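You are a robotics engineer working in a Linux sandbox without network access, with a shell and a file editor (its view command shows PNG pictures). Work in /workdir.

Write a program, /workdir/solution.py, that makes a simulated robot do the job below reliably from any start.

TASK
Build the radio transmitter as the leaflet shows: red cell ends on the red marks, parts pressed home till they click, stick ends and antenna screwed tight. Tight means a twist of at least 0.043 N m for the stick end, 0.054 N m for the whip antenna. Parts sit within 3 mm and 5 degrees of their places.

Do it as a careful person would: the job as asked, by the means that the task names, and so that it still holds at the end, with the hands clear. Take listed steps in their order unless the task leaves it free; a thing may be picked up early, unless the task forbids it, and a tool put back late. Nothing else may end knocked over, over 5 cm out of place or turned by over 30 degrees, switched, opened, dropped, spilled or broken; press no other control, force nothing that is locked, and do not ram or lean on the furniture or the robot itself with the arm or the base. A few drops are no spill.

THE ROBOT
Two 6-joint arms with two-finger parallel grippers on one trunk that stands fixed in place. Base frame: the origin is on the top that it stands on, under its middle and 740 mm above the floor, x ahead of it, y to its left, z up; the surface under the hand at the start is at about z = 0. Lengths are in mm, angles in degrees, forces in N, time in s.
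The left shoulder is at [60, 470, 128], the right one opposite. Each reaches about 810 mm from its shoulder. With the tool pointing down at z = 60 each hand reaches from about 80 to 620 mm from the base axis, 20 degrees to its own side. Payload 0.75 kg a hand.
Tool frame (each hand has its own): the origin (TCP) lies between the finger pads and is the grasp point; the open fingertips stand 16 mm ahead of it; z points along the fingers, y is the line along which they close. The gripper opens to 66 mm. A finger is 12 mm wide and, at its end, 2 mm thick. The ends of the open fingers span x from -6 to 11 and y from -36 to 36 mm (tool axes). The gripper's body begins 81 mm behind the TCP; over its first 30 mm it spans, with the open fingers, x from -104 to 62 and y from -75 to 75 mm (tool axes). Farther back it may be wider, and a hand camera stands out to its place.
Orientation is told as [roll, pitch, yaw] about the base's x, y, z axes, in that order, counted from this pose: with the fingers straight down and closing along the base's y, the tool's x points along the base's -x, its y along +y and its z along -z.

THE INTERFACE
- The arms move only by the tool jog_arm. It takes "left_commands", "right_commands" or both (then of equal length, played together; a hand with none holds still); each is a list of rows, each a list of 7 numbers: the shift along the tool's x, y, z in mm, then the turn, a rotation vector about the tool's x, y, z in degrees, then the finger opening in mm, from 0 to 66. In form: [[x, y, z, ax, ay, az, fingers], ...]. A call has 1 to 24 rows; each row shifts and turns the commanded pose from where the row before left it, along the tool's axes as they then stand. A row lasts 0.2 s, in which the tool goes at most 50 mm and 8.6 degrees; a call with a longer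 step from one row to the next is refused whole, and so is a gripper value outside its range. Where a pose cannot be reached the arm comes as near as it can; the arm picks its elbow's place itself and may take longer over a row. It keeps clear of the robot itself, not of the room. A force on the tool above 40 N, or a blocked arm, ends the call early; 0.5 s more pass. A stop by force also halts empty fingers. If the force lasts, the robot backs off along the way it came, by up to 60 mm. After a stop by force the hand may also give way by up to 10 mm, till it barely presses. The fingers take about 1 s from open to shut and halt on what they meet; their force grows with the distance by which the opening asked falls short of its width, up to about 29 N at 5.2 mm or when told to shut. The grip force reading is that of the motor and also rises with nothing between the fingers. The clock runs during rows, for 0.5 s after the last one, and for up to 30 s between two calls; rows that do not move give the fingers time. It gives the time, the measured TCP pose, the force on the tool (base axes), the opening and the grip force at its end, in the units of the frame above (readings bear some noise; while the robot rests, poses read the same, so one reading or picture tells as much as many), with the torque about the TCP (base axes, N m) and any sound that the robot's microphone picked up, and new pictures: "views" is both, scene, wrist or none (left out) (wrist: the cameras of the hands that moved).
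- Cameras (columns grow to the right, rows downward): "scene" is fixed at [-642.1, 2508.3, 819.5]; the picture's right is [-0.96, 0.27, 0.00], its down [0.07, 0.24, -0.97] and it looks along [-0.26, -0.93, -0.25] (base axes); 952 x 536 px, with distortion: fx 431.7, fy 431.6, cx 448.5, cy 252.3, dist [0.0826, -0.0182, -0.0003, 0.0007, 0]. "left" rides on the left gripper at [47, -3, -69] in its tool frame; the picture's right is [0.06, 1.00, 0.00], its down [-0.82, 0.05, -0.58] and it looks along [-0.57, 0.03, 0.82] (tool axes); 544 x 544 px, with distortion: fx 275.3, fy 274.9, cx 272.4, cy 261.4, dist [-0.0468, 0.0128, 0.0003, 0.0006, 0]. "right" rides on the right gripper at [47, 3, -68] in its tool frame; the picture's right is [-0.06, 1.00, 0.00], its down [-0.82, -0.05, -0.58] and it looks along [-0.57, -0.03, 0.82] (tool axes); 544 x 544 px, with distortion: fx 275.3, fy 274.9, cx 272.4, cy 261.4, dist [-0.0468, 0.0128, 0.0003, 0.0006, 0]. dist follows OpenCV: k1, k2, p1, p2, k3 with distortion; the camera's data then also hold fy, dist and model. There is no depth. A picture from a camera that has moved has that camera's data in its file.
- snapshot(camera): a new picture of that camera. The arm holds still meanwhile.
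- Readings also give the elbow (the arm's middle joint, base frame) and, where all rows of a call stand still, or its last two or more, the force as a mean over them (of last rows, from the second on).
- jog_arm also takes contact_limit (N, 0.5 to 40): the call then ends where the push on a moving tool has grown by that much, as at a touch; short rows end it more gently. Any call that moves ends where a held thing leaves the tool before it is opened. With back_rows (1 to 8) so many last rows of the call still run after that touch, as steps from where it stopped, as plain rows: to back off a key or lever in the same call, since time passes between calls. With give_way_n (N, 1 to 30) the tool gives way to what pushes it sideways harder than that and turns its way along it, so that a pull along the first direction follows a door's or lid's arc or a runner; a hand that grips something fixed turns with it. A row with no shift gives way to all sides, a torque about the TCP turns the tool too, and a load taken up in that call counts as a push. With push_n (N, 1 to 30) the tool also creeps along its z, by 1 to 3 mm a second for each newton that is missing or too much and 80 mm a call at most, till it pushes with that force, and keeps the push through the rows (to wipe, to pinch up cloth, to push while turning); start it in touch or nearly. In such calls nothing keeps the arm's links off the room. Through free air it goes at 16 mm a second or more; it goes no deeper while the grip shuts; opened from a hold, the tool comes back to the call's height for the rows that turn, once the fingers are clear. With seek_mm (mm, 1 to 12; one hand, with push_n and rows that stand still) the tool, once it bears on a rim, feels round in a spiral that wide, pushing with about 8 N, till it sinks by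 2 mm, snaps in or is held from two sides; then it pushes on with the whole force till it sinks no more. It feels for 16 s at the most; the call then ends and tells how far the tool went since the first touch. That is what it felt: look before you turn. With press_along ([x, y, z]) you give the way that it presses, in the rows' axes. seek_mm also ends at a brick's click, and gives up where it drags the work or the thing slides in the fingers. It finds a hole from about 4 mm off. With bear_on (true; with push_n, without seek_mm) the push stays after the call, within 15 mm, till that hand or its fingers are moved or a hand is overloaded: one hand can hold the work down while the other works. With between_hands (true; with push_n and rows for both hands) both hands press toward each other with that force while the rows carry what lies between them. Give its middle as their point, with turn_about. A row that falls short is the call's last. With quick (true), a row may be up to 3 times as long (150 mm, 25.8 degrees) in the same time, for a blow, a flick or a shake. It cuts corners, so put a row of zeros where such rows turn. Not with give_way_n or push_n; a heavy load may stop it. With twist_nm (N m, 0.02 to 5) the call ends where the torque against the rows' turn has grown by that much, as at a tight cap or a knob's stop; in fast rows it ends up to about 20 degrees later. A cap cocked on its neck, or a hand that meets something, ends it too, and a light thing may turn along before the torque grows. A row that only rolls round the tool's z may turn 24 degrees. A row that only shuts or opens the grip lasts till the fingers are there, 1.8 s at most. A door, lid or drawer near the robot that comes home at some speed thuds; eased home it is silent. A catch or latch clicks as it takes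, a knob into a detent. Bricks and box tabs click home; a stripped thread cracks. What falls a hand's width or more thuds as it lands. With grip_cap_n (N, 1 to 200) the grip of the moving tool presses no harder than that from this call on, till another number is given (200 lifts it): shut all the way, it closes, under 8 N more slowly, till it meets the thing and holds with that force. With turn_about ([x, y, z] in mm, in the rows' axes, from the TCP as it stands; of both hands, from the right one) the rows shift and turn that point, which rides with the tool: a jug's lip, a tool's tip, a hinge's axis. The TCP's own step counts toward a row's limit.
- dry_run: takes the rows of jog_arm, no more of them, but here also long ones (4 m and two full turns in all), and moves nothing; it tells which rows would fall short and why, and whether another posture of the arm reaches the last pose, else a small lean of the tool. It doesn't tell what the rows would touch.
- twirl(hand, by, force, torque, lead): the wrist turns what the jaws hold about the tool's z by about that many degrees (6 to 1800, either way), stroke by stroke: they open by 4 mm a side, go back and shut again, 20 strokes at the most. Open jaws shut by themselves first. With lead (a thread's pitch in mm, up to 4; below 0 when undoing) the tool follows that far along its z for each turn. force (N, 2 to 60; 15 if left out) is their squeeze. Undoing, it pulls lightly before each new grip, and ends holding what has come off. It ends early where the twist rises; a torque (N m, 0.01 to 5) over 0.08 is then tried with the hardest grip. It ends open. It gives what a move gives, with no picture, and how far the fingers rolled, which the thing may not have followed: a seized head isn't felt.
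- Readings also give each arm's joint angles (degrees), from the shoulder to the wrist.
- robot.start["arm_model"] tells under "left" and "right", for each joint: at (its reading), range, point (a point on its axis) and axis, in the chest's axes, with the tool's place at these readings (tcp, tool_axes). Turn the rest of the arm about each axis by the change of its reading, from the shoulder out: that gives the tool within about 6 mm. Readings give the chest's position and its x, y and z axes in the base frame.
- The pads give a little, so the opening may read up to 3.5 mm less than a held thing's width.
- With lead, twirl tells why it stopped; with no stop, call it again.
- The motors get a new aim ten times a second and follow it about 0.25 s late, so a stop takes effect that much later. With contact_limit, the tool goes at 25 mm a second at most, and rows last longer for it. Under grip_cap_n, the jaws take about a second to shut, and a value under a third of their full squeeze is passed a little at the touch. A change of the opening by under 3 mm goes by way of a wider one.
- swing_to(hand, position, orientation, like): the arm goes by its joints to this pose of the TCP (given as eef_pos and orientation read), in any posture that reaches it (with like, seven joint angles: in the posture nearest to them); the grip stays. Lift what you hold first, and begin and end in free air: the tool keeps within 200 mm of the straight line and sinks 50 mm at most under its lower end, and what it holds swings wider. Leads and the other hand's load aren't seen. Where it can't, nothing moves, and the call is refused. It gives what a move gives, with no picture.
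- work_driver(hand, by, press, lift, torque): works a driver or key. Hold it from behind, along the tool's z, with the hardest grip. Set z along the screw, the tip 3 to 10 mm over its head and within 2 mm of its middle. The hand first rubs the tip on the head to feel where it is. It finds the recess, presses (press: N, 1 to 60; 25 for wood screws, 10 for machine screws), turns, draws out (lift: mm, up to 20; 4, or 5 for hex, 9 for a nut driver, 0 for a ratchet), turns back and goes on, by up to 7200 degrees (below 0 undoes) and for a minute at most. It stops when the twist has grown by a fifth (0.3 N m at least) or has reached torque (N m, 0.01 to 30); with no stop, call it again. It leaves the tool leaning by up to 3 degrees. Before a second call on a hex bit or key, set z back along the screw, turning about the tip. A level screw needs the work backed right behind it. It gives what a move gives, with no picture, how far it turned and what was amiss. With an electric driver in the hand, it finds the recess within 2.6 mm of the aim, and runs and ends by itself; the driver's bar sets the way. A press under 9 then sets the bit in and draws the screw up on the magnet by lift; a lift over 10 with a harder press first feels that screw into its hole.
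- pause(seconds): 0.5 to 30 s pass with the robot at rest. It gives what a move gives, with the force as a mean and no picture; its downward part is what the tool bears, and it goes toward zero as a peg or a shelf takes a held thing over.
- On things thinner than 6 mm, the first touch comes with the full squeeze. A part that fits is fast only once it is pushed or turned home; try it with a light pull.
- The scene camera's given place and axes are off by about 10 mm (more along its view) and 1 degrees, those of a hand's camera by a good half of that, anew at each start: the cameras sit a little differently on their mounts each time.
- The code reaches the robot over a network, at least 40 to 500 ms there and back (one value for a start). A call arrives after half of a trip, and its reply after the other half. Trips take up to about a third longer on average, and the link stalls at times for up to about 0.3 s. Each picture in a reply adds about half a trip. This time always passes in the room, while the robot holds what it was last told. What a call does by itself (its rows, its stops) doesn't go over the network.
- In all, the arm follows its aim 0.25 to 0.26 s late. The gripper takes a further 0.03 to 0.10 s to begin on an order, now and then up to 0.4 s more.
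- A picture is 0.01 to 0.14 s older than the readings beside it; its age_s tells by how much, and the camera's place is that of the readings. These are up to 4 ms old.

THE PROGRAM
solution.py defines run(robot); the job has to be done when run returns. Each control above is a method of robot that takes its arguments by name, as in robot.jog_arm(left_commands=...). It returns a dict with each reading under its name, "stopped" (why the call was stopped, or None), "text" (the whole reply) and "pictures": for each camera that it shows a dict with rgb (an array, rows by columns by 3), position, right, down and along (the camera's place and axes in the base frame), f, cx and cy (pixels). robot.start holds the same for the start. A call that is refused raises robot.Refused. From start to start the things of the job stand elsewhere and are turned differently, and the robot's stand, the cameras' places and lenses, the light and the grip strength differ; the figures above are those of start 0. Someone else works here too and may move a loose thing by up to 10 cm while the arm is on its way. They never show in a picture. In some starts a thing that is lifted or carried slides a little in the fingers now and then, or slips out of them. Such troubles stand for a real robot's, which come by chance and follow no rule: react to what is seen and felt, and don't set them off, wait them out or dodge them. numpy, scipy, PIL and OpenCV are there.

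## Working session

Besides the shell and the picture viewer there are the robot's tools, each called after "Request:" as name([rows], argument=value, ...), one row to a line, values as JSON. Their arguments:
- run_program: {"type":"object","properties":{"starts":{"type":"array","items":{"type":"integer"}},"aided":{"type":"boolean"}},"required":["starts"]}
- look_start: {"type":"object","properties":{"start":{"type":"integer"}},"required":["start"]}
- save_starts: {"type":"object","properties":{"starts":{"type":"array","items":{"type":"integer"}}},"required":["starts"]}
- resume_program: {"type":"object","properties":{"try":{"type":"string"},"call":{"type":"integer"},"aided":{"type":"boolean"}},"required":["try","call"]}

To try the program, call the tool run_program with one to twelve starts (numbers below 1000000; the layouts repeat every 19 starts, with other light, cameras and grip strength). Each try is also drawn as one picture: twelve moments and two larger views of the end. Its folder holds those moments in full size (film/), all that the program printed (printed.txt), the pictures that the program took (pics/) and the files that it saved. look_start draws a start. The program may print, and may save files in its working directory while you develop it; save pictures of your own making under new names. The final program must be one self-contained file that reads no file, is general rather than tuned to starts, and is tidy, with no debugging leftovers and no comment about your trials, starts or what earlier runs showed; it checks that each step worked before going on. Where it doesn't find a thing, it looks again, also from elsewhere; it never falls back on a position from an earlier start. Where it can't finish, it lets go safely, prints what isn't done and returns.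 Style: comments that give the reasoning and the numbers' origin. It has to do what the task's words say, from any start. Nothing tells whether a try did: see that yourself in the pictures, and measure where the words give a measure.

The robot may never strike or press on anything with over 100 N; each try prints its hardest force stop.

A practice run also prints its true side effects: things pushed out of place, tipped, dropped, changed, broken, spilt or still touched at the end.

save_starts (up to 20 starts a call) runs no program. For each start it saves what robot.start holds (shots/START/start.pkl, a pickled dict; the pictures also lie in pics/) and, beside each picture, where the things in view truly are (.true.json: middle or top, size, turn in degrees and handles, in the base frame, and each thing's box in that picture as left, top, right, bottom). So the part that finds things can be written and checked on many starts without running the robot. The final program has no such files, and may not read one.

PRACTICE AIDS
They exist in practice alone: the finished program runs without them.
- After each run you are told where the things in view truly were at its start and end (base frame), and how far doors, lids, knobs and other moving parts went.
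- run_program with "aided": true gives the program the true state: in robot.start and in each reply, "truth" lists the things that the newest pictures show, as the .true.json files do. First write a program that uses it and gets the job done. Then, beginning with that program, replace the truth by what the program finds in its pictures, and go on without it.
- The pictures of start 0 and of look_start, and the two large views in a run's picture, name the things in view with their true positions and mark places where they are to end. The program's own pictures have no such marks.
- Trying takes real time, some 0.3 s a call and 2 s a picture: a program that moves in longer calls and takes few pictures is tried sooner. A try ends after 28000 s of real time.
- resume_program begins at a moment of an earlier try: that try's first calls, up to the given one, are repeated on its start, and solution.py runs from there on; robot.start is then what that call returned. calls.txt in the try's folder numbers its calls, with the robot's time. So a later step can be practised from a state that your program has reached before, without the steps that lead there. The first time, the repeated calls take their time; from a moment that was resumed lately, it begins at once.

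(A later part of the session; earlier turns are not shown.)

```bash
cd /workdir && cat src/i_hand.py src/j_job.py
```

```text
# ---------------------------------------------------------------- handling a part

CRUISE = 100.0  # fingertips and loads travel this high, over the antenna in its holder (90 mm)
PRESSES = (10, 18, 25, 31, 37)  # N; the clips take from 8 to 31, and the arm stops at 40


def travel(arm, target, load=None, **options):
    """Straight up, across above everything, and down to the target."""
    def aloft(pose):
        lowest = (pose @ load.pose)[2, 3] if load else apply(pose, Z * TIP)[2]
        return arm.pulled_in(shifted(pose, Z * max(CRUISE - lowest, 0)))

    arm.move(aloft(arm.pose), aloft(target), target, pace=(30, 45, 25), **options)


def withdraw(arm, kind):
    """Rise from round a part, and look back at it from above."""
    rises = kind.lift / 2, kind.lift, kind.hover
    return arm.look(*(arm.leaned_out(shifted(arm.pose, Z * rise)) for rise in rises), pace=(8, 10, 20))


def press_until_snap(arm, point, forces=PRESSES):
    """Press harder and harder until a clip is heard; then take the load off the arm."""
    for force in forces:
        if "snap" in arm.sounds:
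            break
        try:
            arm.bear(force, point)
        except Trouble:
            break  # the arm's own limit on force
        say('   press', force, apply(arm.pose, Z * TIP), 'F', np.array(arm.reply[arm.side + '_contact_force']), arm.sounds)  # DEV
    arm.bear(0, point)
    return "snap" in arm.sounds


class Load:
    """A part between the fingers."""

    def __init__(self, grasp, part):
        self.grasp, self.part, self.kind, self.arm = grasp, part, grasp.kind, grasp.arm
        # The pads centre the part and square it; only along them does it stay where it stood.
        ideal, standing = inverse(grasp.tool), inverse(self.arm.pose) @ part.pose
        self.pose = shifted(ideal, (standing - ideal)[:3, 3] * (1, 0, 1))  # in the tool's frame
        self.measured = False
        self.offset = np.zeros(2)  # by how much it is aimed aside, against the arm's drift on the way down

    @property
    def place(self):
        return self.arm.pose @ self.pose

    def held(self):
        """The pads give, so the opening reads up to 3.5 mm less than the part's width."""
        return self.arm.opening == 0 and -4.5 < self.arm.width - self.grasp.width < 3

    def check(self):
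        if not self.held():
            raise Trouble(f"the {self.kind.name} is not in the fingers")

    def see(self, picture, shape=None):
        """Measure how the part sits in the fingers.

        The first picture has the plain table behind it.  Over the case, edges behind the part can make
        it seem nearer than it is, so a later picture counts only if it shows a slide or a pivot.
        """
        self.check()
        shape, tool = shape or self.kind.shape, inverse(self.arm.chain.mount())
        axes = inverse(self.pose) @ frame(place=Z * (TIP - 4))
        about_pads = np.linalg.inv(carry(axes))

        def prior(shift, pivot):
            leeway = 0.25 if self.measured else 1  # between the pads it can only slide and pivot
            return about_pads.T @ spread((shift, 0.5 * leeway, shift), (0.7 * leeway, pivot, leeway)) @ about_pads

        before = tool @ self.pose
        fit = fit_part(picture, shape, before, prior(0.7, 2))
        if fit.support < 0.6:  # it may have slid or pivoted a long way
            trials = [tool @ leaned(self.pose, Z * (TIP - 4), Y, angle) for angle in range(-24, 25, 4)]
            for start in search_edges(picture, shape, trials, grid((tool[:3, 0], 8, 1), (tool[:3, 2], 9, 1.5)), 3):
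                other = fit_part(picture, shape, start, prior(3, 5), (6, 4, 2.5, 2))
                fit = other if other.support > fit.support + 0.12 else fit
        # It has moved if its top has by more than a fit's scatter (1.8 px), or its ends by 1 mm in a pivot.
        was, now = (picture.project(apply(pose, Z * self.kind.size[2])) for pose in (before, fit.pose))
        pivot = np.radians(np.linalg.norm(gap(before, fit.pose)[3:]))
        moved = np.linalg.norm(now - was) > 1.8 or pivot * self.kind.size[0] / 2 > 0.96
        say('   held', fit.support, fit.votes, 'change', gap(before, fit.pose), 'vs ideal', gap(inverse(self.grasp.tool), inverse(tool) @ fit.pose), 'w', self.arm.width, 'SLID' * int(moved and self.measured))  # DEV
        if fit.support > 0.4 and (moved or not self.measured):
            self.pose, self.measured = inverse(tool) @ fit.pose, True
        keep('held', self.arm.side, self.kind.name, tool @ self.pose, self.arm.chain.mount(), self.arm.width)  # DEV

    def tool_for(self, place):
        """The tool's pose that brings the part to a pose."""
        return place @ inverse(self.pose)

    def sink(self, base, *heights, pace=3):
        """Move down over a pose, perhaps into touch, and learn how the arm drifts meanwhile."""
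        self.arm.move(*(self.tool_for(base @ level(*self.offset, z)) for z in heights), pace=pace, free=False)
        place = gap(base, self.place)
        self.offset = np.clip(self.offset - 0.4 * place[:2], -1.5, 1.5)
        say('   sink to', heights[-1], place, 'aim', self.offset, 'F', np.array(self.arm.reply[self.arm.side + '_contact_force']))  # DEV
        return place[2]

    def lower(self, base, floor, stride=5.0):
        """Go down over a pose until the part stops or is at the floor.

        The force reading is too rough for a touch, but the arm is soft: a stride that is blocked
        presses with no more than some 2 N for each mm.
        """
        while (before := gap(base, self.place)[2]) > floor + 0.7:
            wanted = max(before - stride, floor - 1.5)
            if before - self.sink(base, wanted) < 0.4 * (before - wanted):
                return


def pick(part, grasp):
    """Take a part that has just been seen from above."""
    arm, lift = grasp.arm, part.kind.lift

    def over(height):
        return shifted(part.pose @ grasp.tool, Z * height)

    def descend(height):
        arm.move(over(height), pace=8)
        arm.check_way(over(height))

    descend(lift)
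    arm.settle(over(lift), (2, 4, 2))  # well within the fingers' play
    descend(3)  # a halt to learn the lags by, so that the tips do not meet the table
    descend(0)
    arm.settle(over(0), (1, 1, 1))
    say('   down', np.array(arm.miss(over(0))))  # DEV
    arm.grip(0)
    load = Load(grasp, part)
    load.check()
    return load


def set_down(load, goal):
    """Stand a part on the table, and return a picture of it from above."""
    arm = load.arm
    travel(arm, arm.pulled_in(load.tool_for(shifted(goal, Z * 20))), load, views="wrist")
    load.see(arm.picture())
    arm.move(load.tool_for(shifted(goal, Z * 5)), pace=6)
    load.lower(goal, -4, stride=3.5)
    load.part.pose, load.part.stance = level(*load.place[:2, 3], 0, yaw_of(load.place)), STANDING[load.kind]
    arm.bear(0, load.place[:3, 3])  # or the arm would jump as it lets go
    arm.grip(load.grasp.width + 2 * PLAY)
    return withdraw(arm, load.kind)


# ---------------------------------------------------------------- fitting a part

TRIES = 6  # for anything that goes wrong by chance now and then
STROKE = 160.0  # the last joint turns this far each way for a screw; its stops are at 175
LEAD = 0.7  # mm that a screw sinks in one turn, as for the 4 mm thread that it is
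# The pads slip at about 0.006 N m for each N of squeeze.  A screw is run down with so light a grip
# that an early end of its thread cannot turn the case; its last turn is slow, with the hardest grip.
LIGHT_GRIP, SNUG = 10.0, 0.035
TIGHTER = 1.4  # the twist asked for over the twist needed: a margin for the noise of the reading


class Fitting:
    """One part on its way into its place on the case.  The goal is its pose there."""

    def __init__(self, table, grasp, goal):
        self.table, self.grasp, self.arm, self.kind = table, grasp, grasp.arm, grasp.kind
        self.part = Part(self.kind, shifted(goal, -Z * self.kind.turns * LEAD))
        self.below = shifted(goal, -Z * self.kind.seat)  # on the table under the goal, in the case's frame
        self.site = table.case @ self.below  # the same in the base frame, as the arm last saw it
        self.free_turn = 360 * self.kind.turns - 100  # how far a screw surely still runs freely

    def among(self, pose):
        """The part's shape with all that can hide it at a pose over the site."""
        return copy(self.kind.shape).add(self.table.assembly(self.part), inverse(self.below @ pose), edges=False)

    def see_site(self, picture, pose):
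        """Measure the site afresh, with the part at a pose in front of it."""
        self.site = self.table.see_case(picture, self.part, pose) @ self.below

    def see(self, load):
        """Part and case are measured in one picture, so the arm's errors drop out between them."""
        picture = self.arm.picture()
        load.see(picture, self.among(inverse(self.site) @ load.place))
        self.see_site(picture, load.place)
        say('  seen offset', gap(self.site, load.place))  # DEV
        return gap(self.site, load.place)

    def over(self, load, height):
        """The tool's pose that holds the part at a height over the rim of its place."""
        return load.tool_for(self.site @ level(0, 0, self.kind.rim + height))

    def line_up(self, load):
        """Correct in small steps down till the part's middle is within 0.9 mm, and its ends 0.35 mm more."""
        for height in (4.5, 4, 3.5):
            self.arm.move(self.over(load, height), pace=6, views="wrist")
            offset = self.see(load)
            if np.hypot(*offset[:2]) < 0.9 and np.radians(abs(offset[5])) * self.kind.size[0] / 2 < 0.35:
                return

    def enter(self, load):
        """Let the part down into its place and press it; tell whether a clip took it.

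        If it lands on the rim, it is lifted for a new try; and so it is, once, if its clip stays silent.
        """
        arm, kind, pressed = self.arm, self.kind, False
        arm.sounds = ""
        travel(arm, arm.pulled_in(self.over(load, 18)), load, views="wrist")
        self.see(load)
        for _ in range(TRIES + 1):
            self.line_up(load)
            load.sink(self.site, kind.rim + 2.5, kind.rim - 2.5, pace=2.5)
            load.lower(self.site, kind.seat)
            arm.look()
            offset = self.see(load)
            height, slant = offset[2], np.radians(abs(offset[3:5])) @ kind.size[1::-1] / 2  # of its corners
            if height + slant < kind.gate or "snap" in arm.sounds:
                say('  ENTERED', kind.name, _, height + slant)  # DEV
                snapped = press_until_snap(arm, apply(load.place, Z * kind.grip), PRESSES if kind.clip else ())
                if snapped or pressed or not kind.clip:
                    return snapped
                pressed = True
            say('  BLOCKED', kind.name, height + slant)  # DEV
            # Straight up, so that a part which has pivoted is levelled only once it is clear.
            clear = shifted(arm.pose, Z * max(kind.rim + 10 - (height - slant), 5))
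            arm.move(arm.pulled_in(clear, FULL_REACH - 2), pace=6, free=False, rest=1)
        raise Trouble(f"the {kind.name} does not go into its place")

    def leave(self):
        """Let go, unless the fingers have shut beside the part, and rise clear of its top."""
        arm, kind = self.arm, self.kind
        if arm.opening == 0 and arm.width > 5:
            arm.grip(self.grasp.width + 2 * PLAY)
        rise = kind.rim + kind.top + 8 - apply(arm.pose, Z * TIP)[2]
        if rise > 0:
            arm.move(*(arm.leaned_out(shifted(arm.pose, Z * rise * share)) for share in (0.5, 1)), pace=9, rest=0)

    def poised(self, tips):
        """The most upright pose in reach with the fingertips at a height over the site."""
        arm, place = self.arm, apply(self.site, Z * (tips + TIP))
        yaw = arm.bearing(upright(*place, 0)) + STROKE if self.kind.turns else yaw_of(self.site) + self.grasp.yaw
        return arm.leaned_out(upright(*place, yaw))

    def in_place(self):
        """Look from above whether the part has stayed in its place; if it seems not, look from higher up."""
        arm, kind = self.arm, self.kind
        self.site, arm.opening = self.table.case @ self.below, self.grasp.width + 2 * PLAY
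        for higher in (0, 25):
            travel(arm, self.poised(kind.seat + kind.grip + kind.hover + higher), views="wrist")
            picture = arm.picture()
            self.see_site(picture, self.site @ level(0, 0, kind.seat))
            view, starts = inverse(picture.camera) @ self.site, [level(0, 0, kind.seat + z) for z in (-3, 0, 3)]
            prior = spread((0.7, 0.7, 1.5), (1, 1, 1.5 if kind.symmetry else 0.1))  # the play in its place
            fit = max((fit_edges(picture, self.among(start), view @ start, prior, reaches=(3, 2, 2))
                       for start in starts), key=lambda one: one.support)
            keep('left', None, kind.name, fit.pose, None, None)  # DEV
            say('  LEFT AT', kind.name, fit.support, fit.votes, gap(view, fit.pose))  # DEV
            if fit.support > 0.45 and gap(view, fit.pose)[2] < kind.gate + 1:
                return True
        return False

    def push_home(self):
        """Press on the part's top with both fingertips, next to its edges and clear of any knob."""
        arm, kind = self.arm, self.kind
        arm.opening = 3 if kind is CELL else self.grasp.width - 6
        top = kind.gate + kind.size[2]
        arm.move(self.poised(top + 12), self.poised(top + 4), pace=8)
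        arm.settle(self.poised(top + 4), (1, 2, 2))
        for tips in np.arange(top, top + kind.seat - kind.gate - 3, -3):
            arm.move(self.poised(tips), pace=3, free=False)
            if apply(arm.pose, Z * TIP)[2] > tips + 2:  # they bear on it
                break
        if not press_until_snap(arm, apply(arm.pose, Z * TIP)):
            raise Trouble(f"the {kind.name} does not click home")

    def check_grip(self):
        if self.arm.width < self.kind.size[0] - 4:
            raise Trouble(f"the fingers have lost the {self.kind.name}")

    def tighten(self):
        """One slow stroke.  Tell how far it went before the twist rose; infinite if that never did.

        At 3 degrees a row the stop comes in time.  The twist counts from the start of a call, so each
        call of 64 degrees is preceded by a turn back of 9.
        """
        arm = self.arm
        start = arm.clockwise * arm.joints[5]
        for onset in range(0, 250, 55):
            if onset:
                arm.spin(start + onset)
            stopped = arm.spin(start + onset + 64, 3, twist_nm=TIGHTER * self.kind.twist)
            say('  slow', stopped, arm.clockwise * arm.joints[5] - start, arm.width, np.array(arm.reply[arm.side + '_ft_torque']), arm.sounds)  # DEV
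            self.check_grip()
            if stopped:
                return arm.clockwise * arm.joints[5] - start
        return np.inf

    def screw(self):
        """Come down round the part and turn it, stroke by stroke, till it is tight in two grips running."""
        arm, kind, turned = self.arm, self.kind, np.inf
        middle = kind.seat - kind.turns * LEAD / 2  # the pads are long enough for all of its way down
        tips = middle + min(kind.grip, 7)  # on the antenna's thick foot, where the pads hold best
        arm.settle(self.poised(kind.seat + kind.grip + kind.hover), (2, 4, 2))
        arm.move(*(self.poised(height) for height in np.linspace(kind.seat + kind.top + 6, tips, 3)), pace=8)
        for _ in range(20):  # twice what the longer thread needs, as a thread may take late
            arm.opening, running = kind.size[0] + 2 * PLAY, self.free_turn > 2 * STROKE
            arm.spin(-STROKE, views="wrist")
            self.see_site(arm.picture(), self.site @ level(0, 0, middle))
            say('  centre', np.array(arm.miss(self.poised(tips))), lean_of(self.poised(tips)))  # DEV
            arm.settle(self.poised(tips), (1.5, 3, 2))
            arm.grip(0, LIGHT_GRIP if running else HARDEST_GRIP)
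            arm.bear(2, apply(arm.pose, Z * TIP), rest=0)  # so that the thread takes
            say('  gripped', arm.width, arm.reply[arm.side + '_gripper_force'], np.array(arm.miss(self.poised(tips))))  # DEV
            self.check_grip()
            if not arm.near(self.poised(tips), (2.5, 4.5, 3)):  # the turn would wring it out of the pads
                continue
            if running:
                self.free_turn = 0 if arm.spin(STROKE, 16, twist_nm=SNUG) else self.free_turn - 2 * STROKE
                say('  stroke', _, self.free_turn, arm.joints[5] * arm.clockwise + STROKE, arm.width, np.array(arm.reply[arm.side + '_ft_torque']), arm.sounds)  # DEV
                self.check_grip()
            else:
                before, turned = turned, self.tighten()
                if before < np.inf and turned < 35:  # the arm and the pads give some 20 degrees
                    say('  TIGHT', _)  # DEV
                    return
        raise Trouble(f"the {kind.name} does not get tight")
# ---------------------------------------------------------------- the job

# Places to look from, as distance and angle from a shoulder.  They were chosen so that the two
# cameras together see every spot that a hand can reach at least twice.
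LOOKOUTS = ((200, 15), (175, 40), (200, 80), (380, 75), (470, 55), (450, 15), (325, 25))
# Views of the case that tell the arm's errors apart: turn of the hand, height and outward lean.
CALIBRATION_VIEWS = ((0, 160, 0), (80, 130, 0), (-80, 130, 0), (0, 125, 20), (150, 140, 5))


def lookout(arm, radius, angle, height=260):
    """The tool upright and facing away from its shoulder; the angle counts toward the table's middle."""
    yaw = -np.sign(arm.chain.shoulder[1]) * angle
    x, y, _ = arm.chain.shoulder + radius * turn(Z * yaw) @ X
    return upright(x, y, height, yaw)


class Job:
    """The whole build: what is known of the table, what the hands are at, and the order of the work."""

    def __init__(self, robot):
        self.arms = [Arm(robot, side) for side in ("left", "right")]
        self.table = Table()
        self.load = None  # the part that is in a hand
        self.fitting = None  # the part that is in its place but not yet fast

    def park(self, arm):
        rest = lookout(arm, 230, 25, 200)
        if distance(arm.pose, rest) > 20:
            travel(arm, rest, rest=0)

    def call_up(self, arm):
        """One arm works at a time; the other waits at its own side."""
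        for other in self.arms:
            if other is not arm:
                self.park(other)

    def look_from(self, arm, pose):
        self.call_up(arm)
        arm.opening = OPEN
        travel(arm, pose, views="wrist")
        return arm.picture()

    def find_tool(self, arm):
        """Measure how the camera sits on its mount, from the fingers in its pictures."""
        for angle in (25, 60, 0):
            arm.opening = OPEN
            views = [(arm.look(lookout(arm, 230, angle, 200)), finger_shape(arm.width))]
            for opening in (40, 15):
                arm.grip(opening)
                views.append((arm.look(), finger_shape(arm.width)))
            fit = find_fingers(arm.chain, views)
            say(arm.side, 'fingers', fit.support)  # DEV
            if fit.support > 0.8:
                arm.chain.errors[MOUNT] = gap(arm.chain.given_mount, inverse(fit.pose))
                return fit
        raise Trouble(f"the {arm.side} camera does not show the fingers")

    def locate_case(self):
        """Look for the case, first over the middle of the table and then from every lookout."""
        for place, arm in product(((400, 55), (300, 45), *LOOKOUTS), self.arms):
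            case = find_case(self.look_from(arm, lookout(arm, *place)), self.table.assembly())
            if case is not None:
                self.table.case = case
                return
        raise Trouble("the case is not to be found")

    def sight_case(self, arm, turned, height, lean):
        """Fit the case in one of the calibration views, leaning out further where the reach requires it."""
        middle = apply(self.table.case, CASE_MIDDLE)
        bearing = arm.bearing(upright(*middle, 0))
        pose = upright(*middle[:2], height, bearing + turned) @ frame(place=-10 * X)
        poses = (leaned(pose, middle, np.cross(turn(Z * bearing) @ X, Z), angle) for angle in range(lean, 45, 3))
        pose = next((pose for pose in poses if arm.stretch(pose) < REACH and arm.posture(pose) is not None), None)
        if pose is None:
            return Fit(np.eye(4))
        picture = self.look_from(arm, pose)
        trials = [frame(turn(Z * roll)) @ inverse(picture.camera) @ self.table.case for roll in range(-8, 9, 4)]
        # The readings may be 6 degrees off in this view and the one before: 48 mm at this distance.
        starts = search_edges(picture, CASE, trials, grid((X, 48, 4), (Y, 48, 4), (Z, 15, 15)), 5)
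        return max((fit_edges(picture, CASE, start, spread(30, 6), reaches=(12, 8, 5, 3, 2)) for start in starts),
                   key=lambda fit: fit.votes, default=Fit(np.eye(4)))

    def calibrate(self):
        """Learn each arm's errors from the case.  It must stand still meanwhile, or this starts over."""
        fingers = {arm.chain: self.find_tool(arm) for arm in self.arms[::-1]}
        for _ in range(3):
            self.locate_case()
            sights, misfits = [], [0]
            for arm, view in product(self.arms, CALIBRATION_VIEWS):
                fit = self.sight_case(arm, *view)
                if fit.support > 0.7:
                    sights.append((arm.chain, arm.joints, fit))
                    self.table.case, misfits = calibrate(sights, fingers, self.table.case)
                    arm.take(arm.reply)
                say(arm.side, view, 'sight', fit.support, fit.votes, float(max(misfits)))  # DEV
            # A misfit is in standard deviations; three views are the fewest that fix an arm's errors.
            if max(misfits) < 2.5 and all(sum(sight[0] is chain for sight in sights) >= 3 for chain in fingers):
                return
        raise Trouble("the arms' readings and the pictures do not agree")

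    def survey(self):
        """Find all parts that are still loose; where one is missing, look again from other places."""
        table, charts = self.table, []
        wanted = [kind for kind in LEAFLET for _ in table.free_sites(kind)]
        for further, aside, height in ((0, 0, 260), (-20, 12, 210), (15, -15, 230)):
            for arm, (radius, angle) in product(self.arms, LOOKOUTS):
                charts.append(Chart(self.look_from(arm, lookout(arm, radius + further, angle + aside, height))))
            table.loose = []  # or they would be among the blocks
            table.loose = find_parts(charts, wanted, table.blocks(), table.decoys)
            say('SURVEY', len(table.loose), len(wanted), *['%s %d,%d,%d %.2f;' % (p.kind.name, *p.pose[:2, 3], yaw_of(p.pose), p.score) for p in table.loose])  # DEV
            if len(table.loose) == len(wanted):
                break
            table.decoys = []  # one of them may have been the real part after all
        table.clutter = Clutter(charts, table.blocks())

    def see_part(self, picture, part):
        """Measure a loose part from close by.  From afar its front may have been mistaken."""
        fit = match(picture, part.stance, part.spot(), 12)
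        keep('pick', None, part.kind.name, fit.pose, None, None)  # DEV
        say('   part', fit.support, fit.votes, gap(part.pose, picture.camera @ fit.pose))  # DEV
        if fit.support > 0.55:
            part.pose = picture.camera @ fit.pose
        return fit.support > 0.55

    def approach(self, part, grasp):
        """Hover over a part and measure it; tell whether it is still as it was planned for."""
        arm, planned = grasp.arm, part.pose
        hover = arm.pulled_in(shifted(planned @ grasp.tool, Z * part.kind.hover))
        self.call_up(arm)
        arm.opening = grasp.width + 2 * PLAY
        travel(arm, hover, views="wrist")
        arm.check_way(hover)
        if not self.see_part(arm.picture(), part):
            # Glare can blot it out, but not from another side as well.
            if not self.see_part(arm.look(arm.pulled_in(shifted(hover, Z * 25 + hover[:3, 0] * 35))), part):
                self.table.decoys.append(part)
                raise Trouble(f"the {part.kind.name} is not where it was")
        change = gap(planned, part.pose)
        return np.hypot(*change[:2]) < 10 and abs(change[5]) < 12

    def fetch(self, kind):
        """Bring a part of this kind into a hand that can set it in its place; return its pose there."""
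        table = self.table
        for _ in range(TRIES):
            plan, part = min(((Planner(table, self.arms, part, site).best(), part) for part in table.loose
                              if part.kind is kind for site in table.free_sites(kind)),
                             key=lambda entry: entry[0].cost, default=(None, None))
            if part is None or plan.grasp is None:
                raise Trouble(f"no {kind.name} is within reach")
            say('PLAN', kind.name, part.pose[:2, 3], plan.grasp.arm.side, plan.grasp.yaw, plan.grasp.lean, plan.cost, 'relay' if plan.relay else '', plan.goal[:2, 3], yaw_of(plan.goal))  # DEV
            try:
                if not self.approach(part, plan.grasp):
                    continue
                self.load = load = pick(part, plan.grasp)
            except Trouble:
                table.mishaps.append(part.pose @ plan.grasp.tool)
                raise
            load.see(withdraw(load.arm, kind))
            if not plan.relay:
                return plan.goal
            self.see_part(set_down(load, plan.goal), part)
            self.load = None
        raise Trouble(f"the {kind.name} does not get to the case")

    def place(self, kind):
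        """Fetch a part and leave it in its place."""
        goal = self.fetch(kind)
        fitting = Fitting(self.table, self.load.grasp, goal)
        try:
            snapped = fitting.enter(self.load)
        except Trouble:
            if self.load.held() or distance(self.load.place, fitting.site) > 10:
                raise
            snapped = False  # it has left the fingers over its place, and may have dropped into it
        self.table.loose.remove(self.load.part)
        self.table.fitted.append(fitting.part)
        self.load, self.fitting = None, None if snapped else fitting
        fitting.leave()

    def secure(self):
        """See that a part which no clip has taken is in its place, and make it fast."""
        fitting, kind = self.fitting, self.fitting.kind
        if kind.turns:  # a screw is turned by the same arm if that can stand upright over it, else by the nearer
            over = upright(*fitting.site[:2, 3], 80, 0)
            fitting.arm = min(self.arms, key=lambda arm: (max(arm.stretch(over), REACH - 11), arm is not fitting.arm))
        self.call_up(fitting.arm)
        if not fitting.in_place():
            self.table.fitted.remove(fitting.part)
            self.fitting = None
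            raise Trouble(f"the {kind.name} has not stayed in its place")
        if kind.turns:
            fitting.screw()
        elif kind.clip:
            say('  NO SNAP', kind.name)  # DEV
            fitting.push_home()
        fitting.leave()
        self.fitting = None

    def free_hands(self):
        """Put down what is held, and rise from a part that is in its place."""
        load = self.load
        if load and load.held():
            set_down(load, Planner(self.table, self.arms, load.part, load.kind.sites[0]).refuge(load.grasp))
        self.load = None
        if self.fitting:
            self.fitting.leave()

    def complete(self, kind):
        """Do one step of the leaflet."""
        for failures in range(TRIES):
            try:
                if failures:  # things may have been moved or have fallen, so all is looked at afresh
                    self.free_hands()
                    self.locate_case()
                    self.survey()
                while self.fitting or self.table.free_sites(kind):
                    PROXY.save(self)  # DEV
                    if self.fitting:
                        self.secure()
                    else:
                        self.place(kind)
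                return
            except Trouble as trouble:
                print(f"Trouble: {trouble}.")
                say('TROUBLE', trouble, [(f.name, f.line[:60]) for f in traceback.extract_tb(trouble.__traceback__)][1:])  # DEV
        raise Trouble(f"the step with the {kind.name} keeps failing")

    def build(self):
        self.calibrate()
        self.survey()
        for kind in LEAFLET:
            self.complete(kind)

    def finish(self):
        """Tell what is not done, and leave the hands empty and clear."""
        undone = [f"{kind.name} not fitted" for kind in LEAFLET for _ in self.table.free_sites(kind)]
        undone += [f"{self.fitting.kind.name} not fast"] if self.fitting else []
        print("Not done: " + ", ".join(undone) + "." if undone else "The transmitter is built.")
        self.free_hands()
        for arm in self.arms:
            arm.grip(max(arm.opening, arm.width + 2 * PLAY))
            self.park(arm)


def run(robot):
    job = Job(robot)
    for stage in job.build, job.finish:
        try:
            stage()
        except Trouble as trouble:
            print(f"Giving up: {trouble}.")
```

```bash
cd /workdir && cat src/g_table.py src/h_plan.py src/f_survey.py
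```

```text
# ---------------------------------------------------------------- what lies where

# The robot's own parts on the table, as blocks: x, y, yaw, half length, half width, height.
STAND = [(0, 0, 0, 58, 58, 48), (0, 0, 0, 36, 36, 400), (60, 470, 0, 85, 85, 180), (60, -470, 0, 85, 85, 180)]


@dataclass(eq=False)
class Part:
    kind: Kind
    pose: np.ndarray  # in the base frame; in the case's once it is fitted
    stance: Stance = None  # while it is loose

    def spot(self):
        """The level pose on the table at which it is loose."""
        pose = self.pose @ inverse(self.stance.rest)
        return level(*pose[:2, 3], 0, yaw_of(pose))

    def blocks(self, parent=np.eye(4)):
        """Its body, and the knob or stick on it."""
        pose, (length, width, height) = parent @ self.pose, self.kind.size
        x, y, z = pose[:3, 3]
        return [(x, y, yaw_of(pose), length / 2, width / 2, z + height), (x, y, 0, 4, 4, z + self.kind.top)]


def clearance(points, blocks):
    """The least distance of some points from some blocks; below 0 if one is inside."""
    x, y, yaw, half_x, half_y, top = np.transpose(blocks)
    east, north = points[:, :1] - x, points[:, 1:2] - y
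    cosine, sine = np.cos(np.radians(yaw)), np.sin(np.radians(yaw))
    out = np.stack([np.abs(east * cosine + north * sine) - half_x, np.abs(north * cosine - east * sine) - half_y,
                    points[:, 2:] - top])
    return (np.linalg.norm(np.maximum(out, 0), axis=0) + np.minimum(out.max(0), 0)).min()


class Table:
    """The case, the parts on it, the parts still loose and whatever else is in the way."""

    def __init__(self):
        self.case = None
        self.loose, self.fitted = [], []
        self.decoys = []  # taken for parts from afar, but not borne out from close by
        self.mishaps = []  # poses of the tool with which a part could not be taken
        self.clutter = Clutter()

    def free_sites(self, kind):
        taken = [tuple(part.pose[:2, 3]) for part in self.fitted if part.kind is kind]
        return [site for site in kind.sites if site not in taken]

    def assembly(self, without=None):
        """The case's shape with the parts that are on it."""
        shape = Shape(CASE.spacing)
        for part in self.fitted:
            if part is not without:
                shape.add(part.kind.shape, part.pose)
        shape.edges = shape.edges[shape.edges[:, 0, 2] > DECK + 1]  # lower ones are lost in pockets and shadows
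        return shape.add(CASE, np.eye(4))

    def see_case(self, picture, part, pose):
        """The case's pose as a close picture shows it, with the arm's present error in it.

        The part that is being fitted, at the given pose, only hides things.
        """
        shape = self.assembly(part).add(part.kind.shape, inverse(self.case) @ pose, edges=False)
        view = inverse(picture.camera) @ self.case
        trials = [view @ level(0, 0, z) for z in (-1, 0, 1)]
        starts = search_edges(picture, shape, trials, grid((view[:3, 0], 8, 1), (view[:3, 1], 8, 1)), 3)
        prior = spread((5, 5, 0.6), (0.1, 0.1, 2))  # it slides and turns when pushed, but stays on the table
        fit = max((fit_edges(picture, shape, start, prior, view) for start in [view, *starts]),
                  key=lambda one: one.votes)
        seen = picture.camera @ fit.pose
        keep('case', None, [(p.kind.name, p.pose) for p in self.fitted if p is not part], fit.pose, None, None)  # DEV
        say('   case', fit.support, fit.votes, gap(self.case, seen))  # DEV
        if fit.support < 0.3:
            raise Trouble("the case is not where it was")
        self.case = level(*seen[:2, 3], 0, yaw_of(seen))
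        return seen

    def blocks(self, without=None, on_case=False):
        """All that the hand must keep clear of; on the case, only what stands above its deck."""
        blocks = STAND + [block for part in self.loose if part is not without for block in part.blocks()]
        blocks += [block for part in self.fitted if part is not without for block in part.blocks(self.case)]
        if not on_case:
            blocks.append((*apply(self.case, CASE_MIDDLE)[:2], yaw_of(self.case), *CASE_SIZE[:2] / 2, CASE_SIZE[2]))
        return np.array(blocks)

    def room(self, point, without=None):
        """The radius of the bare table round a point."""
        return min(clearance(np.array([[*point[:2], 0]]), self.blocks(without)), self.clutter.room(point))


def match(picture, stance, spot, span):
    """The best fit of a part near a level pose on the table, however it is turned."""
    def fit(start, rise, tilt):
        prior = spread((8, 8, rise), (0.1, tilt, 10 if stance.kind.symmetry else 0.05), inverse(stance.rest))
        return fit_part(picture, shape, start, prior)

    view = inverse(picture.camera)
    shape = stance.afar if picture.camera[2, 3] > 220 else stance.shape  # there a pixel is nearly 1 mm
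    period = stance.kind.symmetry or 10
    slim = stance.size[0] > 2 * stance.size[1]  # then its yaw is known but for half a turn
    yaws = [half + yaw for half in range(0, period, 180) for yaw in range(-8, 9, 2)] if slim else range(0, period, 10)
    trials = [view @ spot @ level(0, 0, 0, yaw) @ stance.rest for yaw in yaws]
    starts = search_edges(picture, shape, trials, grid((view[:3, 0], span, 1.5), (view[:3, 1], span, 1.5)), 2.5)
    best = max((fit(start, 0.25, 0.1) for start in starts), key=lambda one: one.support, default=Fit(trials[0]))
    if stance.kind is CELL and starts:  # it may have rolled onto something thin; all else stands flat
        raised = fit(fit(best.pose, 4, 4).pose, 4, 4)
        if (picture.camera @ raised.pose)[2, 3] > 2 and raised.support > best.support + 0.03:
            return raised
    return best


def examine(charts, stance, spot):
    """Judge a patch by its edges in the nearest pictures (glare can spoil one): support and pose."""
    def remoteness(picture):
        """The distance of the patch's middle; it counts for more if parts of the patch are hidden."""
        seen = apply(inverse(picture.camera) @ spot, points)
        return np.linalg.norm(seen.mean(0)) / (picture.shows(picture.project(seen)).mean() ** 2 + 1e-3)

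    half_x, half_y = np.array(stance.size[:2]) / 2
    points = grid((X, half_x, half_x), (Y, half_y, half_y)) + Z * CHART_HEIGHT
    pictures, best = sorted((chart.picture for chart in charts), key=remoteness), (0, spot)
    for picture in pictures[:3]:
        if best[0] < 0.8 and remoteness(picture) < 1.7 * remoteness(pictures[0]):
            fit = match(picture, stance, spot, 9)
            best = (fit.support, picture.camera @ fit.pose) if fit.support > best[0] else best
    return best


def find_parts(charts, kinds, blocks, decoys=()):
    """Parts of these kinds, for which both colour and edges speak, outside the blocks."""
    def vacant(pose, others):
        return clearance(pose[None, :3, 3], [*blocks, *(block for part in others for block in part.blocks())]) > 6

    parts = []
    for stance in STANCES:
        missing = kinds.count(stance.kind) - sum(part.kind is stance.kind for part in parts)
        sightings, tried = [], []
        taken = parts + [decoy for decoy in decoys if decoy.kind is stance.kind]
        patches = [patch for chart in charts if missing for patch in chart.patches(stance.size, stance.colour)]
        for merit, spot in sorted(patches, key=lambda patch: -patch[0]):
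            fresh = len(tried) < 12 and all(distance(spot, other) > 8 for other in tried)
            if fresh and vacant(spot, taken + [part for _, part in sightings]):
                tried.append(spot)
                support, pose = examine(charts, stance, spot)
                if support > 0.6:
                    sightings.append((merit * support, Part(stance.kind, pose, stance)))
        for score, part in sorted(sightings, key=lambda sighting: -sighting[0]):
            part.score = score  # DEV
            if missing and score > 0.28 and vacant(part.pose, parts):  # colour and edges each over half
                parts.append(part)
                missing -= 1
            elif score: say('    spare', stance.kind.name, round(score, 2), part.pose[:2, 3].round())  # DEV
    return parts


def find_case(picture, shape):
    """The case's pose in the base frame, or None.  The camera's pose may be off by some degrees."""
    view, best = inverse(picture.camera), Fit(np.eye(4))
    shifts = grid((view[:3, 0], 28, 4), (view[:3, 1], 28, 4), (view[:3, 2], 20, 20))
    for _, spot in Chart(picture).patches(CASE_SIZE, None, 3):
        trials = [view @ spot @ level(0, 0, 0, half + yaw) for half in (0, 180) for yaw in range(-8, 9, 4)]
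        for start in search_edges(picture, shape, trials, shifts, 4, 2):
            fit = fit_edges(picture, shape, start, spread(30, 6), reaches=(10, 6, 4, 2))
            best = fit if fit.votes > best.votes else best
    say('   find case', best.support, best.votes)  # DEV
    seen = picture.camera @ best.pose
    return level(*seen[:2, 3], 0, yaw_of(seen)) if best.support > 0.6 and best.votes > 100 else None


# ---------------------------------------------------------------- choosing arm and grasp

LEANS = (0, 10, -10, 20, -20, 30, -30)  # about the fingers' line of closing; 30 degrees add 100 mm of reach
YAWS = range(0, 360, 30)  # tried where any turn about the vertical will do
PLAY = 5.0  # between each open finger and the part
RELAY_COST = 9.0  # of setting a part down for a second grasp: as much as leaning 30 degrees


@dataclass
class Grasp:
    """A way for one arm to hold a part."""
    kind: Kind
    arm: Arm
    yaw: float  # of the tool, in the part's frame
    lean: float

    @property
    def width(self):
        return self.kind.size[1 if self.yaw % 180 == 0 else 0]

    @property
    def tool(self):
        """The tool's pose in the part's frame.  Round parts lie on the tool's axis, to be turned."""
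        lowest_corner = 5 * abs(np.sin(np.radians(self.lean)))  # a fingertip is 10 mm wide
        tips = self.kind.grip + lowest_corner
        tool = upright(0, 0, tips + TIP, self.yaw) @ frame(place=-X * PAD_MIDDLE * bool(self.kind.symmetry))
        return leaned(tool, Z * (tips + 3), tool[:3, 1], self.lean)


@dataclass
class Plan:
    cost: float
    grasp: Grasp
    goal: np.ndarray  # the part's pose there: in the case's frame, or in the base frame for a relay
    relay: bool = False


def grasps(kind, arm):
    leans = LEANS[:5] if kind is ANTENNA else LEANS  # or its top would touch the camera
    yaws = range(0, 360, 90) if kind.symmetry else YAWS
    every = [Grasp(kind, arm, yaw, lean) for lean in leans for yaw in yaws]
    return [grasp for grasp in every if grasp.width + 2 * PLAY <= OPEN]


def strain(grasp, pose, rise, blocks, clutter):
    """How awkward it is to hold a part at a pose, coming from so far above; infinite if it cannot be.

    Each of these costs about 1: an arm within 15 mm of straight, a wrist within 25 degrees of its
    stop, and a hand with less than 5 mm to spare.  The blocks are drawn some 3 mm too large.
    """
    arm, tool = grasp.arm, pose @ grasp.tool
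    stretch, roll = max(arm.stretch(tool), arm.stretch(shifted(tool, Z * rise))), abs(arm.roll(tool))
    if not 200 < stretch < REACH - 3 or roll > 160:
        return np.inf
    points = apply(tool, gripper_points(grasp.width + 2 * PLAY))
    free = clearance(points, blocks)
    if free < -3:
        return np.inf
    return (max(stretch - 565, 0) / 25) ** 2 + (roll / 150) ** 4 + (max(7 - free, 0) / 2.5) ** 2 + clutter.risk(points)


def possible(grasp, pose, rise):
    """Whether the joints' ranges allow it, which takes longer to tell than the strain."""
    return all(grasp.arm.posture(shifted(pose @ grasp.tool, Z * z)) is not None for z in (0, rise))


class Planner:
    """Finds the easiest way of a part to a site, directly or by way of a bare spot on the table."""

    def __init__(self, table, arms, part, site):
        self.table, self.arms, self.part, self.kind = table, arms, part, part.kind
        self.around, self.on_case = table.blocks(part), table.blocks(part, on_case=True)
        self.goals = [level(*site, self.kind.seat, yaw) for yaw in range(0, 360, self.kind.symmetry or 30)]
        self.rise = self.kind.rim - self.kind.seat + 4  # the part comes from over its site's rim
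        self.ends = {}  # what is known of the sites; grasps that differ only by the part's symmetry share it

    def on_table(self, grasp, pose):
        """The strain, and more for each grasp that has failed there at an angle like this one's."""
        tool = pose @ grasp.tool
        angles = [np.linalg.norm(gap(tool, other)[3:]) for other in self.table.mishaps if distance(tool, other) < 30]
        warning = sum(2 * RELAY_COST * ramp(angle, 45, 0) for angle in angles)
        return strain(grasp, pose, self.kind.lift, self.around, self.table.clutter) + warning

    def end(self, grasp):
        """The cheapest way to stand at the site with a grasp."""
        key = grasp.arm, grasp.yaw % (self.kind.symmetry or 30), grasp.lean
        if key not in self.ends:
            options = [(strain(grasp, self.table.case @ goal, self.rise, self.on_case, self.table.clutter), goal)
                       for goal in self.goals]
            self.ends[key] = grasp.yaw, sorted(options, key=lambda option: option[0])
        yaw, options = self.ends[key]
        for cost, goal in options:
            goal = goal @ level(0, 0, 0, yaw - grasp.yaw)
            if cost < np.inf and possible(grasp, self.table.case @ goal, self.rise):
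                return cost, goal
        return np.inf, None

    def starts(self, pose):
        """The grasps for the part at a pose, with their costs, the cheapest first."""
        options = [(self.on_table(grasp, pose), grasp) for arm in self.arms for grasp in grasps(self.kind, arm)]
        return sorted([option for option in options if option[0] < np.inf], key=lambda option: option[0])

    def direct(self, pose):
        """The best plan with one grasp.  Leaning costs most here: it makes it harder to press and to see."""
        best = Plan(np.inf, None, None)
        options = [(cost + (grasp.lean / 10) ** 2, grasp) for cost, grasp in self.starts(pose)]
        for cost, grasp in sorted(options, key=lambda option: option[0]):
            if cost >= best.cost:
                break
            more, goal = self.end(grasp)
            if cost + more < best.cost and possible(grasp, pose, self.kind.lift):
                best = Plan(cost + more, grasp, goal)
        return best

    def spots(self, arms):
        """A few bare spots for the part.  An upright hand reaches 530 mm out with ease, a leaning one 640."""
        radius = np.hypot(*self.kind.size[:2]) / 2
        ranked = []
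        for spot in (300, 0, 0) + grid((X, 180, 15), (Y, 330, 15)):
            reach = max(np.linalg.norm((spot - arm.chain.shoulder)[:2]) for arm in arms)
            if reach < 640:
                spare = self.table.room(spot, self.part) - radius
                way = np.linalg.norm(spot - self.part.pose[:3, 3])
                if spare > 10:
                    ranked.append((max(reach - 530, 0) / 15 + max(40 - spare, 0) / 5 + way / 200, spot))
        chosen = []
        for _, spot in sorted(ranked, key=lambda entry: entry[0]):
            if len(chosen) < 3 and all(np.linalg.norm(spot - other) > 50 for other in chosen):
                chosen.append(spot)
        return chosen

    def relay(self):
        """The best plan for setting the part down where a second grasp can take it to the site."""
        best, kind, here = Plan(np.inf, None, None), self.kind, self.part.pose
        options = sorted(((cost + abs(grasp.lean) / 15, grasp) for cost, grasp in self.starts(here)),
                         key=lambda option: option[0])
        firsts = list(islice(((cost, grasp) for cost, grasp in options if possible(grasp, here, kind.lift)), 3))
        if not firsts:
            return best
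        site = apply(self.table.case, self.goals[0][:3, 3])
        arms = firsts[0][1].arm, min(self.arms, key=lambda arm: np.linalg.norm((site - arm.chain.shoulder)[:2]))
        # A round part's yaw does not matter to the second grasp, so the first may leave it at any.
        yaws, spins = (YAWS, [0]) if kind.symmetry else ([0], YAWS)
        for spot, yaw in product(self.spots(arms), yaws):
            onward = self.direct(level(*spot, yaw))
            for (cost, grasp), spin in product(firsts, spins):
                pose = level(*spot, yaw + spin)
                cost += RELAY_COST + onward.cost + self.on_table(grasp, pose)
                if cost < best.cost and possible(grasp, pose, kind.lift):
                    best = Plan(cost, grasp, pose, relay=True)
        return best

    def refuge(self, grasp):
        """Where a part that is held with this grasp is best put down; at worst, where it was taken."""
        poses = [level(*spot, yaw) for spot in self.spots([grasp.arm]) for yaw in YAWS]
        return min(poses, key=lambda pose: self.on_table(grasp, pose), default=self.part.spot())

    def best(self):
        """Relays take long to plan, so they are left out where they cannot be much better."""
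        direct = self.direct(self.part.pose)
        return direct if direct.cost <= RELAY_COST + 1 else min(direct, self.relay(), key=lambda plan: plan.cost)


# ---------------------------------------------------------------- charts of the table

PITCH = 2.0  # mm between the points of a chart
CHART_HEIGHT = 9  # half of a part's height
CHART = np.dstack(np.broadcast_arrays(*np.mgrid[-40:760:PITCH, -600:660:PITCH], CHART_HEIGHT))  # all in reach
COLOUR_PLANE = unit([[1, -1, 0], [1, 1, -2]])  # log colours without their brightness


def footprint(length, width, yaw, radius):
    """A turned rectangle on a square piece of chart."""
    x, y = np.mgrid[-radius:radius + 1, -radius:radius + 1] * PITCH
    cosine, sine = np.cos(np.radians(yaw)), np.sin(np.radians(yaw))
    return (abs(x * cosine + y * sine) <= length / 2) & (abs(y * cosine - x * sine) <= width / 2)


def mean_over(image, area):
    return cv2.filter2D(image, -1, area / area.sum())


def trial_yaws(length, width):
    """Enough turns of a footprint that one of them fits to within some 5 mm at its ends."""
    if length > 1.3 * width:
        return range(0, 180, 8 if length > 100 else 15)
    return [0, 30, 60] if length > 35 else [0]


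class Chart:
    """A picture laid out over the table, with its colours told relative to the table's."""

    def __init__(self, picture):
        self.picture = picture
        points = apply(inverse(picture.camera), CHART)
        pixels, ranges = picture.project(points), np.linalg.norm(points, axis=-1)
        # Rays flatter than 35 degrees show things behind one another.
        seen = picture.shows(pixels) & (points[..., 2] > 0.55 * ranges) & (picture.camera[2, 3] > 0.57 * ranges)
        self.window = ndimage.find_objects(ndimage.maximum_filter(seen, 21).astype(int))[0]
        self.seen = seen[self.window]
        tones = np.log(picture.sample(pixels[self.window]) + BLACK_LEVEL)
        sample = tones[self.seen][::7]
        table = np.median(sample, axis=0)
        for _ in range(3):  # the table's colour is the commonest
            apart = np.linalg.norm((sample - table) @ COLOUR_PLANE.T, axis=1)
            table = np.median(sample[apart <= np.percentile(apart, 40)], axis=0)
        self.colour = (tones - table) @ COLOUR_PLANE.T
        self.strength = np.linalg.norm(self.colour, axis=-1)
        # Shadows darken the table by up to 0.5 and glare pales it by 0.05; grey things differ by 0.15.
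        self.covered = np.maximum(ramp(self.strength, 0.06, 0.1), ramp((table - tones).mean(-1), 0.55, 0.75))

    def likeness(self, colour):
        """How far each point has a colour; without one, how far it is grey, black or white."""
        if colour is None:
            return self.covered * ramp(self.strength, 0.35, 0.25) * ramp(self.colour[..., 1], 0.06, 0.02)
        hue, strength = colour
        along, across = np.moveaxis(self.colour @ turn(Z * hue)[:2, :2], -1, 0)
        return ramp((along - 2.5 * abs(across)) / strength, 0.3, 0.5)

    def patches(self, size, colour, count=4):
        """The likeliest patches of a size and colour with bare table round them: merits and poses."""
        like, radius = self.likeness(colour), int((np.hypot(*size[:2]) / 2 + 22) / PITCH)
        # More of the same colour next to a patch means a larger thing; grey neighbours are common.
        inner = np.where(self.seen, like, 0).astype(np.float32)
        outer = np.where(self.seen, like * (2 if colour else 0.5) + self.covered / 2, 0.5).astype(np.float32)
        yaws, merits = trial_yaws(*size[:2]), []
        for yaw in yaws:
            # Seen aslant, a part spills over its footprint; so the ring round it begins 6 mm out.
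            core, near, far = (footprint(size[0] + more, size[1] + more, yaw, radius) for more in (-2, 12, 28))
            merits.append(mean_over(inner, core) - mean_over(outer, far & ~near))
        best = np.max(merits, axis=0)
        for _ in range(count):
            row, column = np.unravel_index(best.argmax(), best.shape)
            if best[row, column] < 0.3:
                return
            yaw = yaws[np.argmax([merit[row, column] for merit in merits])]
            yield float(best[row, column]), level(*CHART[self.window][row, column, :2], 0, yaw)
            cv2.circle(best, (int(column), int(row)), int((size[1] / 2 + 12) / PITCH), 0, -1)


class Clutter:
    """Where the table is not bare, apart from the kit.  Pictures do not tell how tall that is.

    So it is taken as 35 mm tall at its edge, rising inward like the leaflets' slope of 54 degrees.
    What covers 40 by 100 mm may be a leaflet's easel, which rises all the way back between upright sides.
    """

    def __init__(self, charts=(), blocks=()):
        seen, bare = np.zeros((2, *CHART.shape[:2]), bool)
        for chart in charts:  # any picture that shows a point bare settles it; paper differs by 0.07
            seen[chart.window] |= chart.seen
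            plain = np.linalg.norm(cv2.blur(chart.colour, (3, 3)), axis=-1) < 0.04
            bare[chart.window] |= chart.seen & plain & (chart.covered < 0.5)
        for x, y, yaw, half_x, half_y, _ in blocks:  # these are known better than by their outline
            local = apply(inverse(level(x, y, 0, yaw)), CHART)
            bare |= (abs(local[..., 0]) < half_x + 10) & (abs(local[..., 1]) < half_y + 10)
        taken = ndimage.binary_closing(ndimage.binary_opening(seen & ~bare, iterations=2), iterations=5)
        depth = PITCH * (ndimage.distance_transform_edt(taken) - ndimage.distance_transform_edt(~taken))
        easels = ndimage.binary_dilation(ndimage.binary_opening(taken, np.ones((20, 50))), np.ones((1, 5)))
        # They face the robot, so they rise along x; small gaps in them are paper of the table's hue.
        back = PITCH * np.logical_or.accumulate(easels).cumsum(0) * (depth > -20)
        self.heights = 35 * ramp(depth, -7, 0) + 1.4 * np.maximum(depth, back)
        self.free = PITCH * ndimage.distance_transform_edt(seen & ~taken)

    @staticmethod
    def index(points):
        cells = np.rint((np.asarray(points)[..., :2] - CHART[0, 0, :2]) / PITCH).astype(int)
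        return tuple(np.clip(cells, 0, np.array(CHART.shape[:2]) - 1).T)

    def room(self, point):
        """How far a point is from anything that was not seen to be bare table."""
        return self.free[self.index(point)]

    def risk(self, points):
        """The cost of bringing the hand's points so low: 1 for 12 mm into the guessed heights."""
        return (np.clip((self.heights[self.index(points)] - points[:, 2]).max(), 0, 96) / 12) ** 2
```

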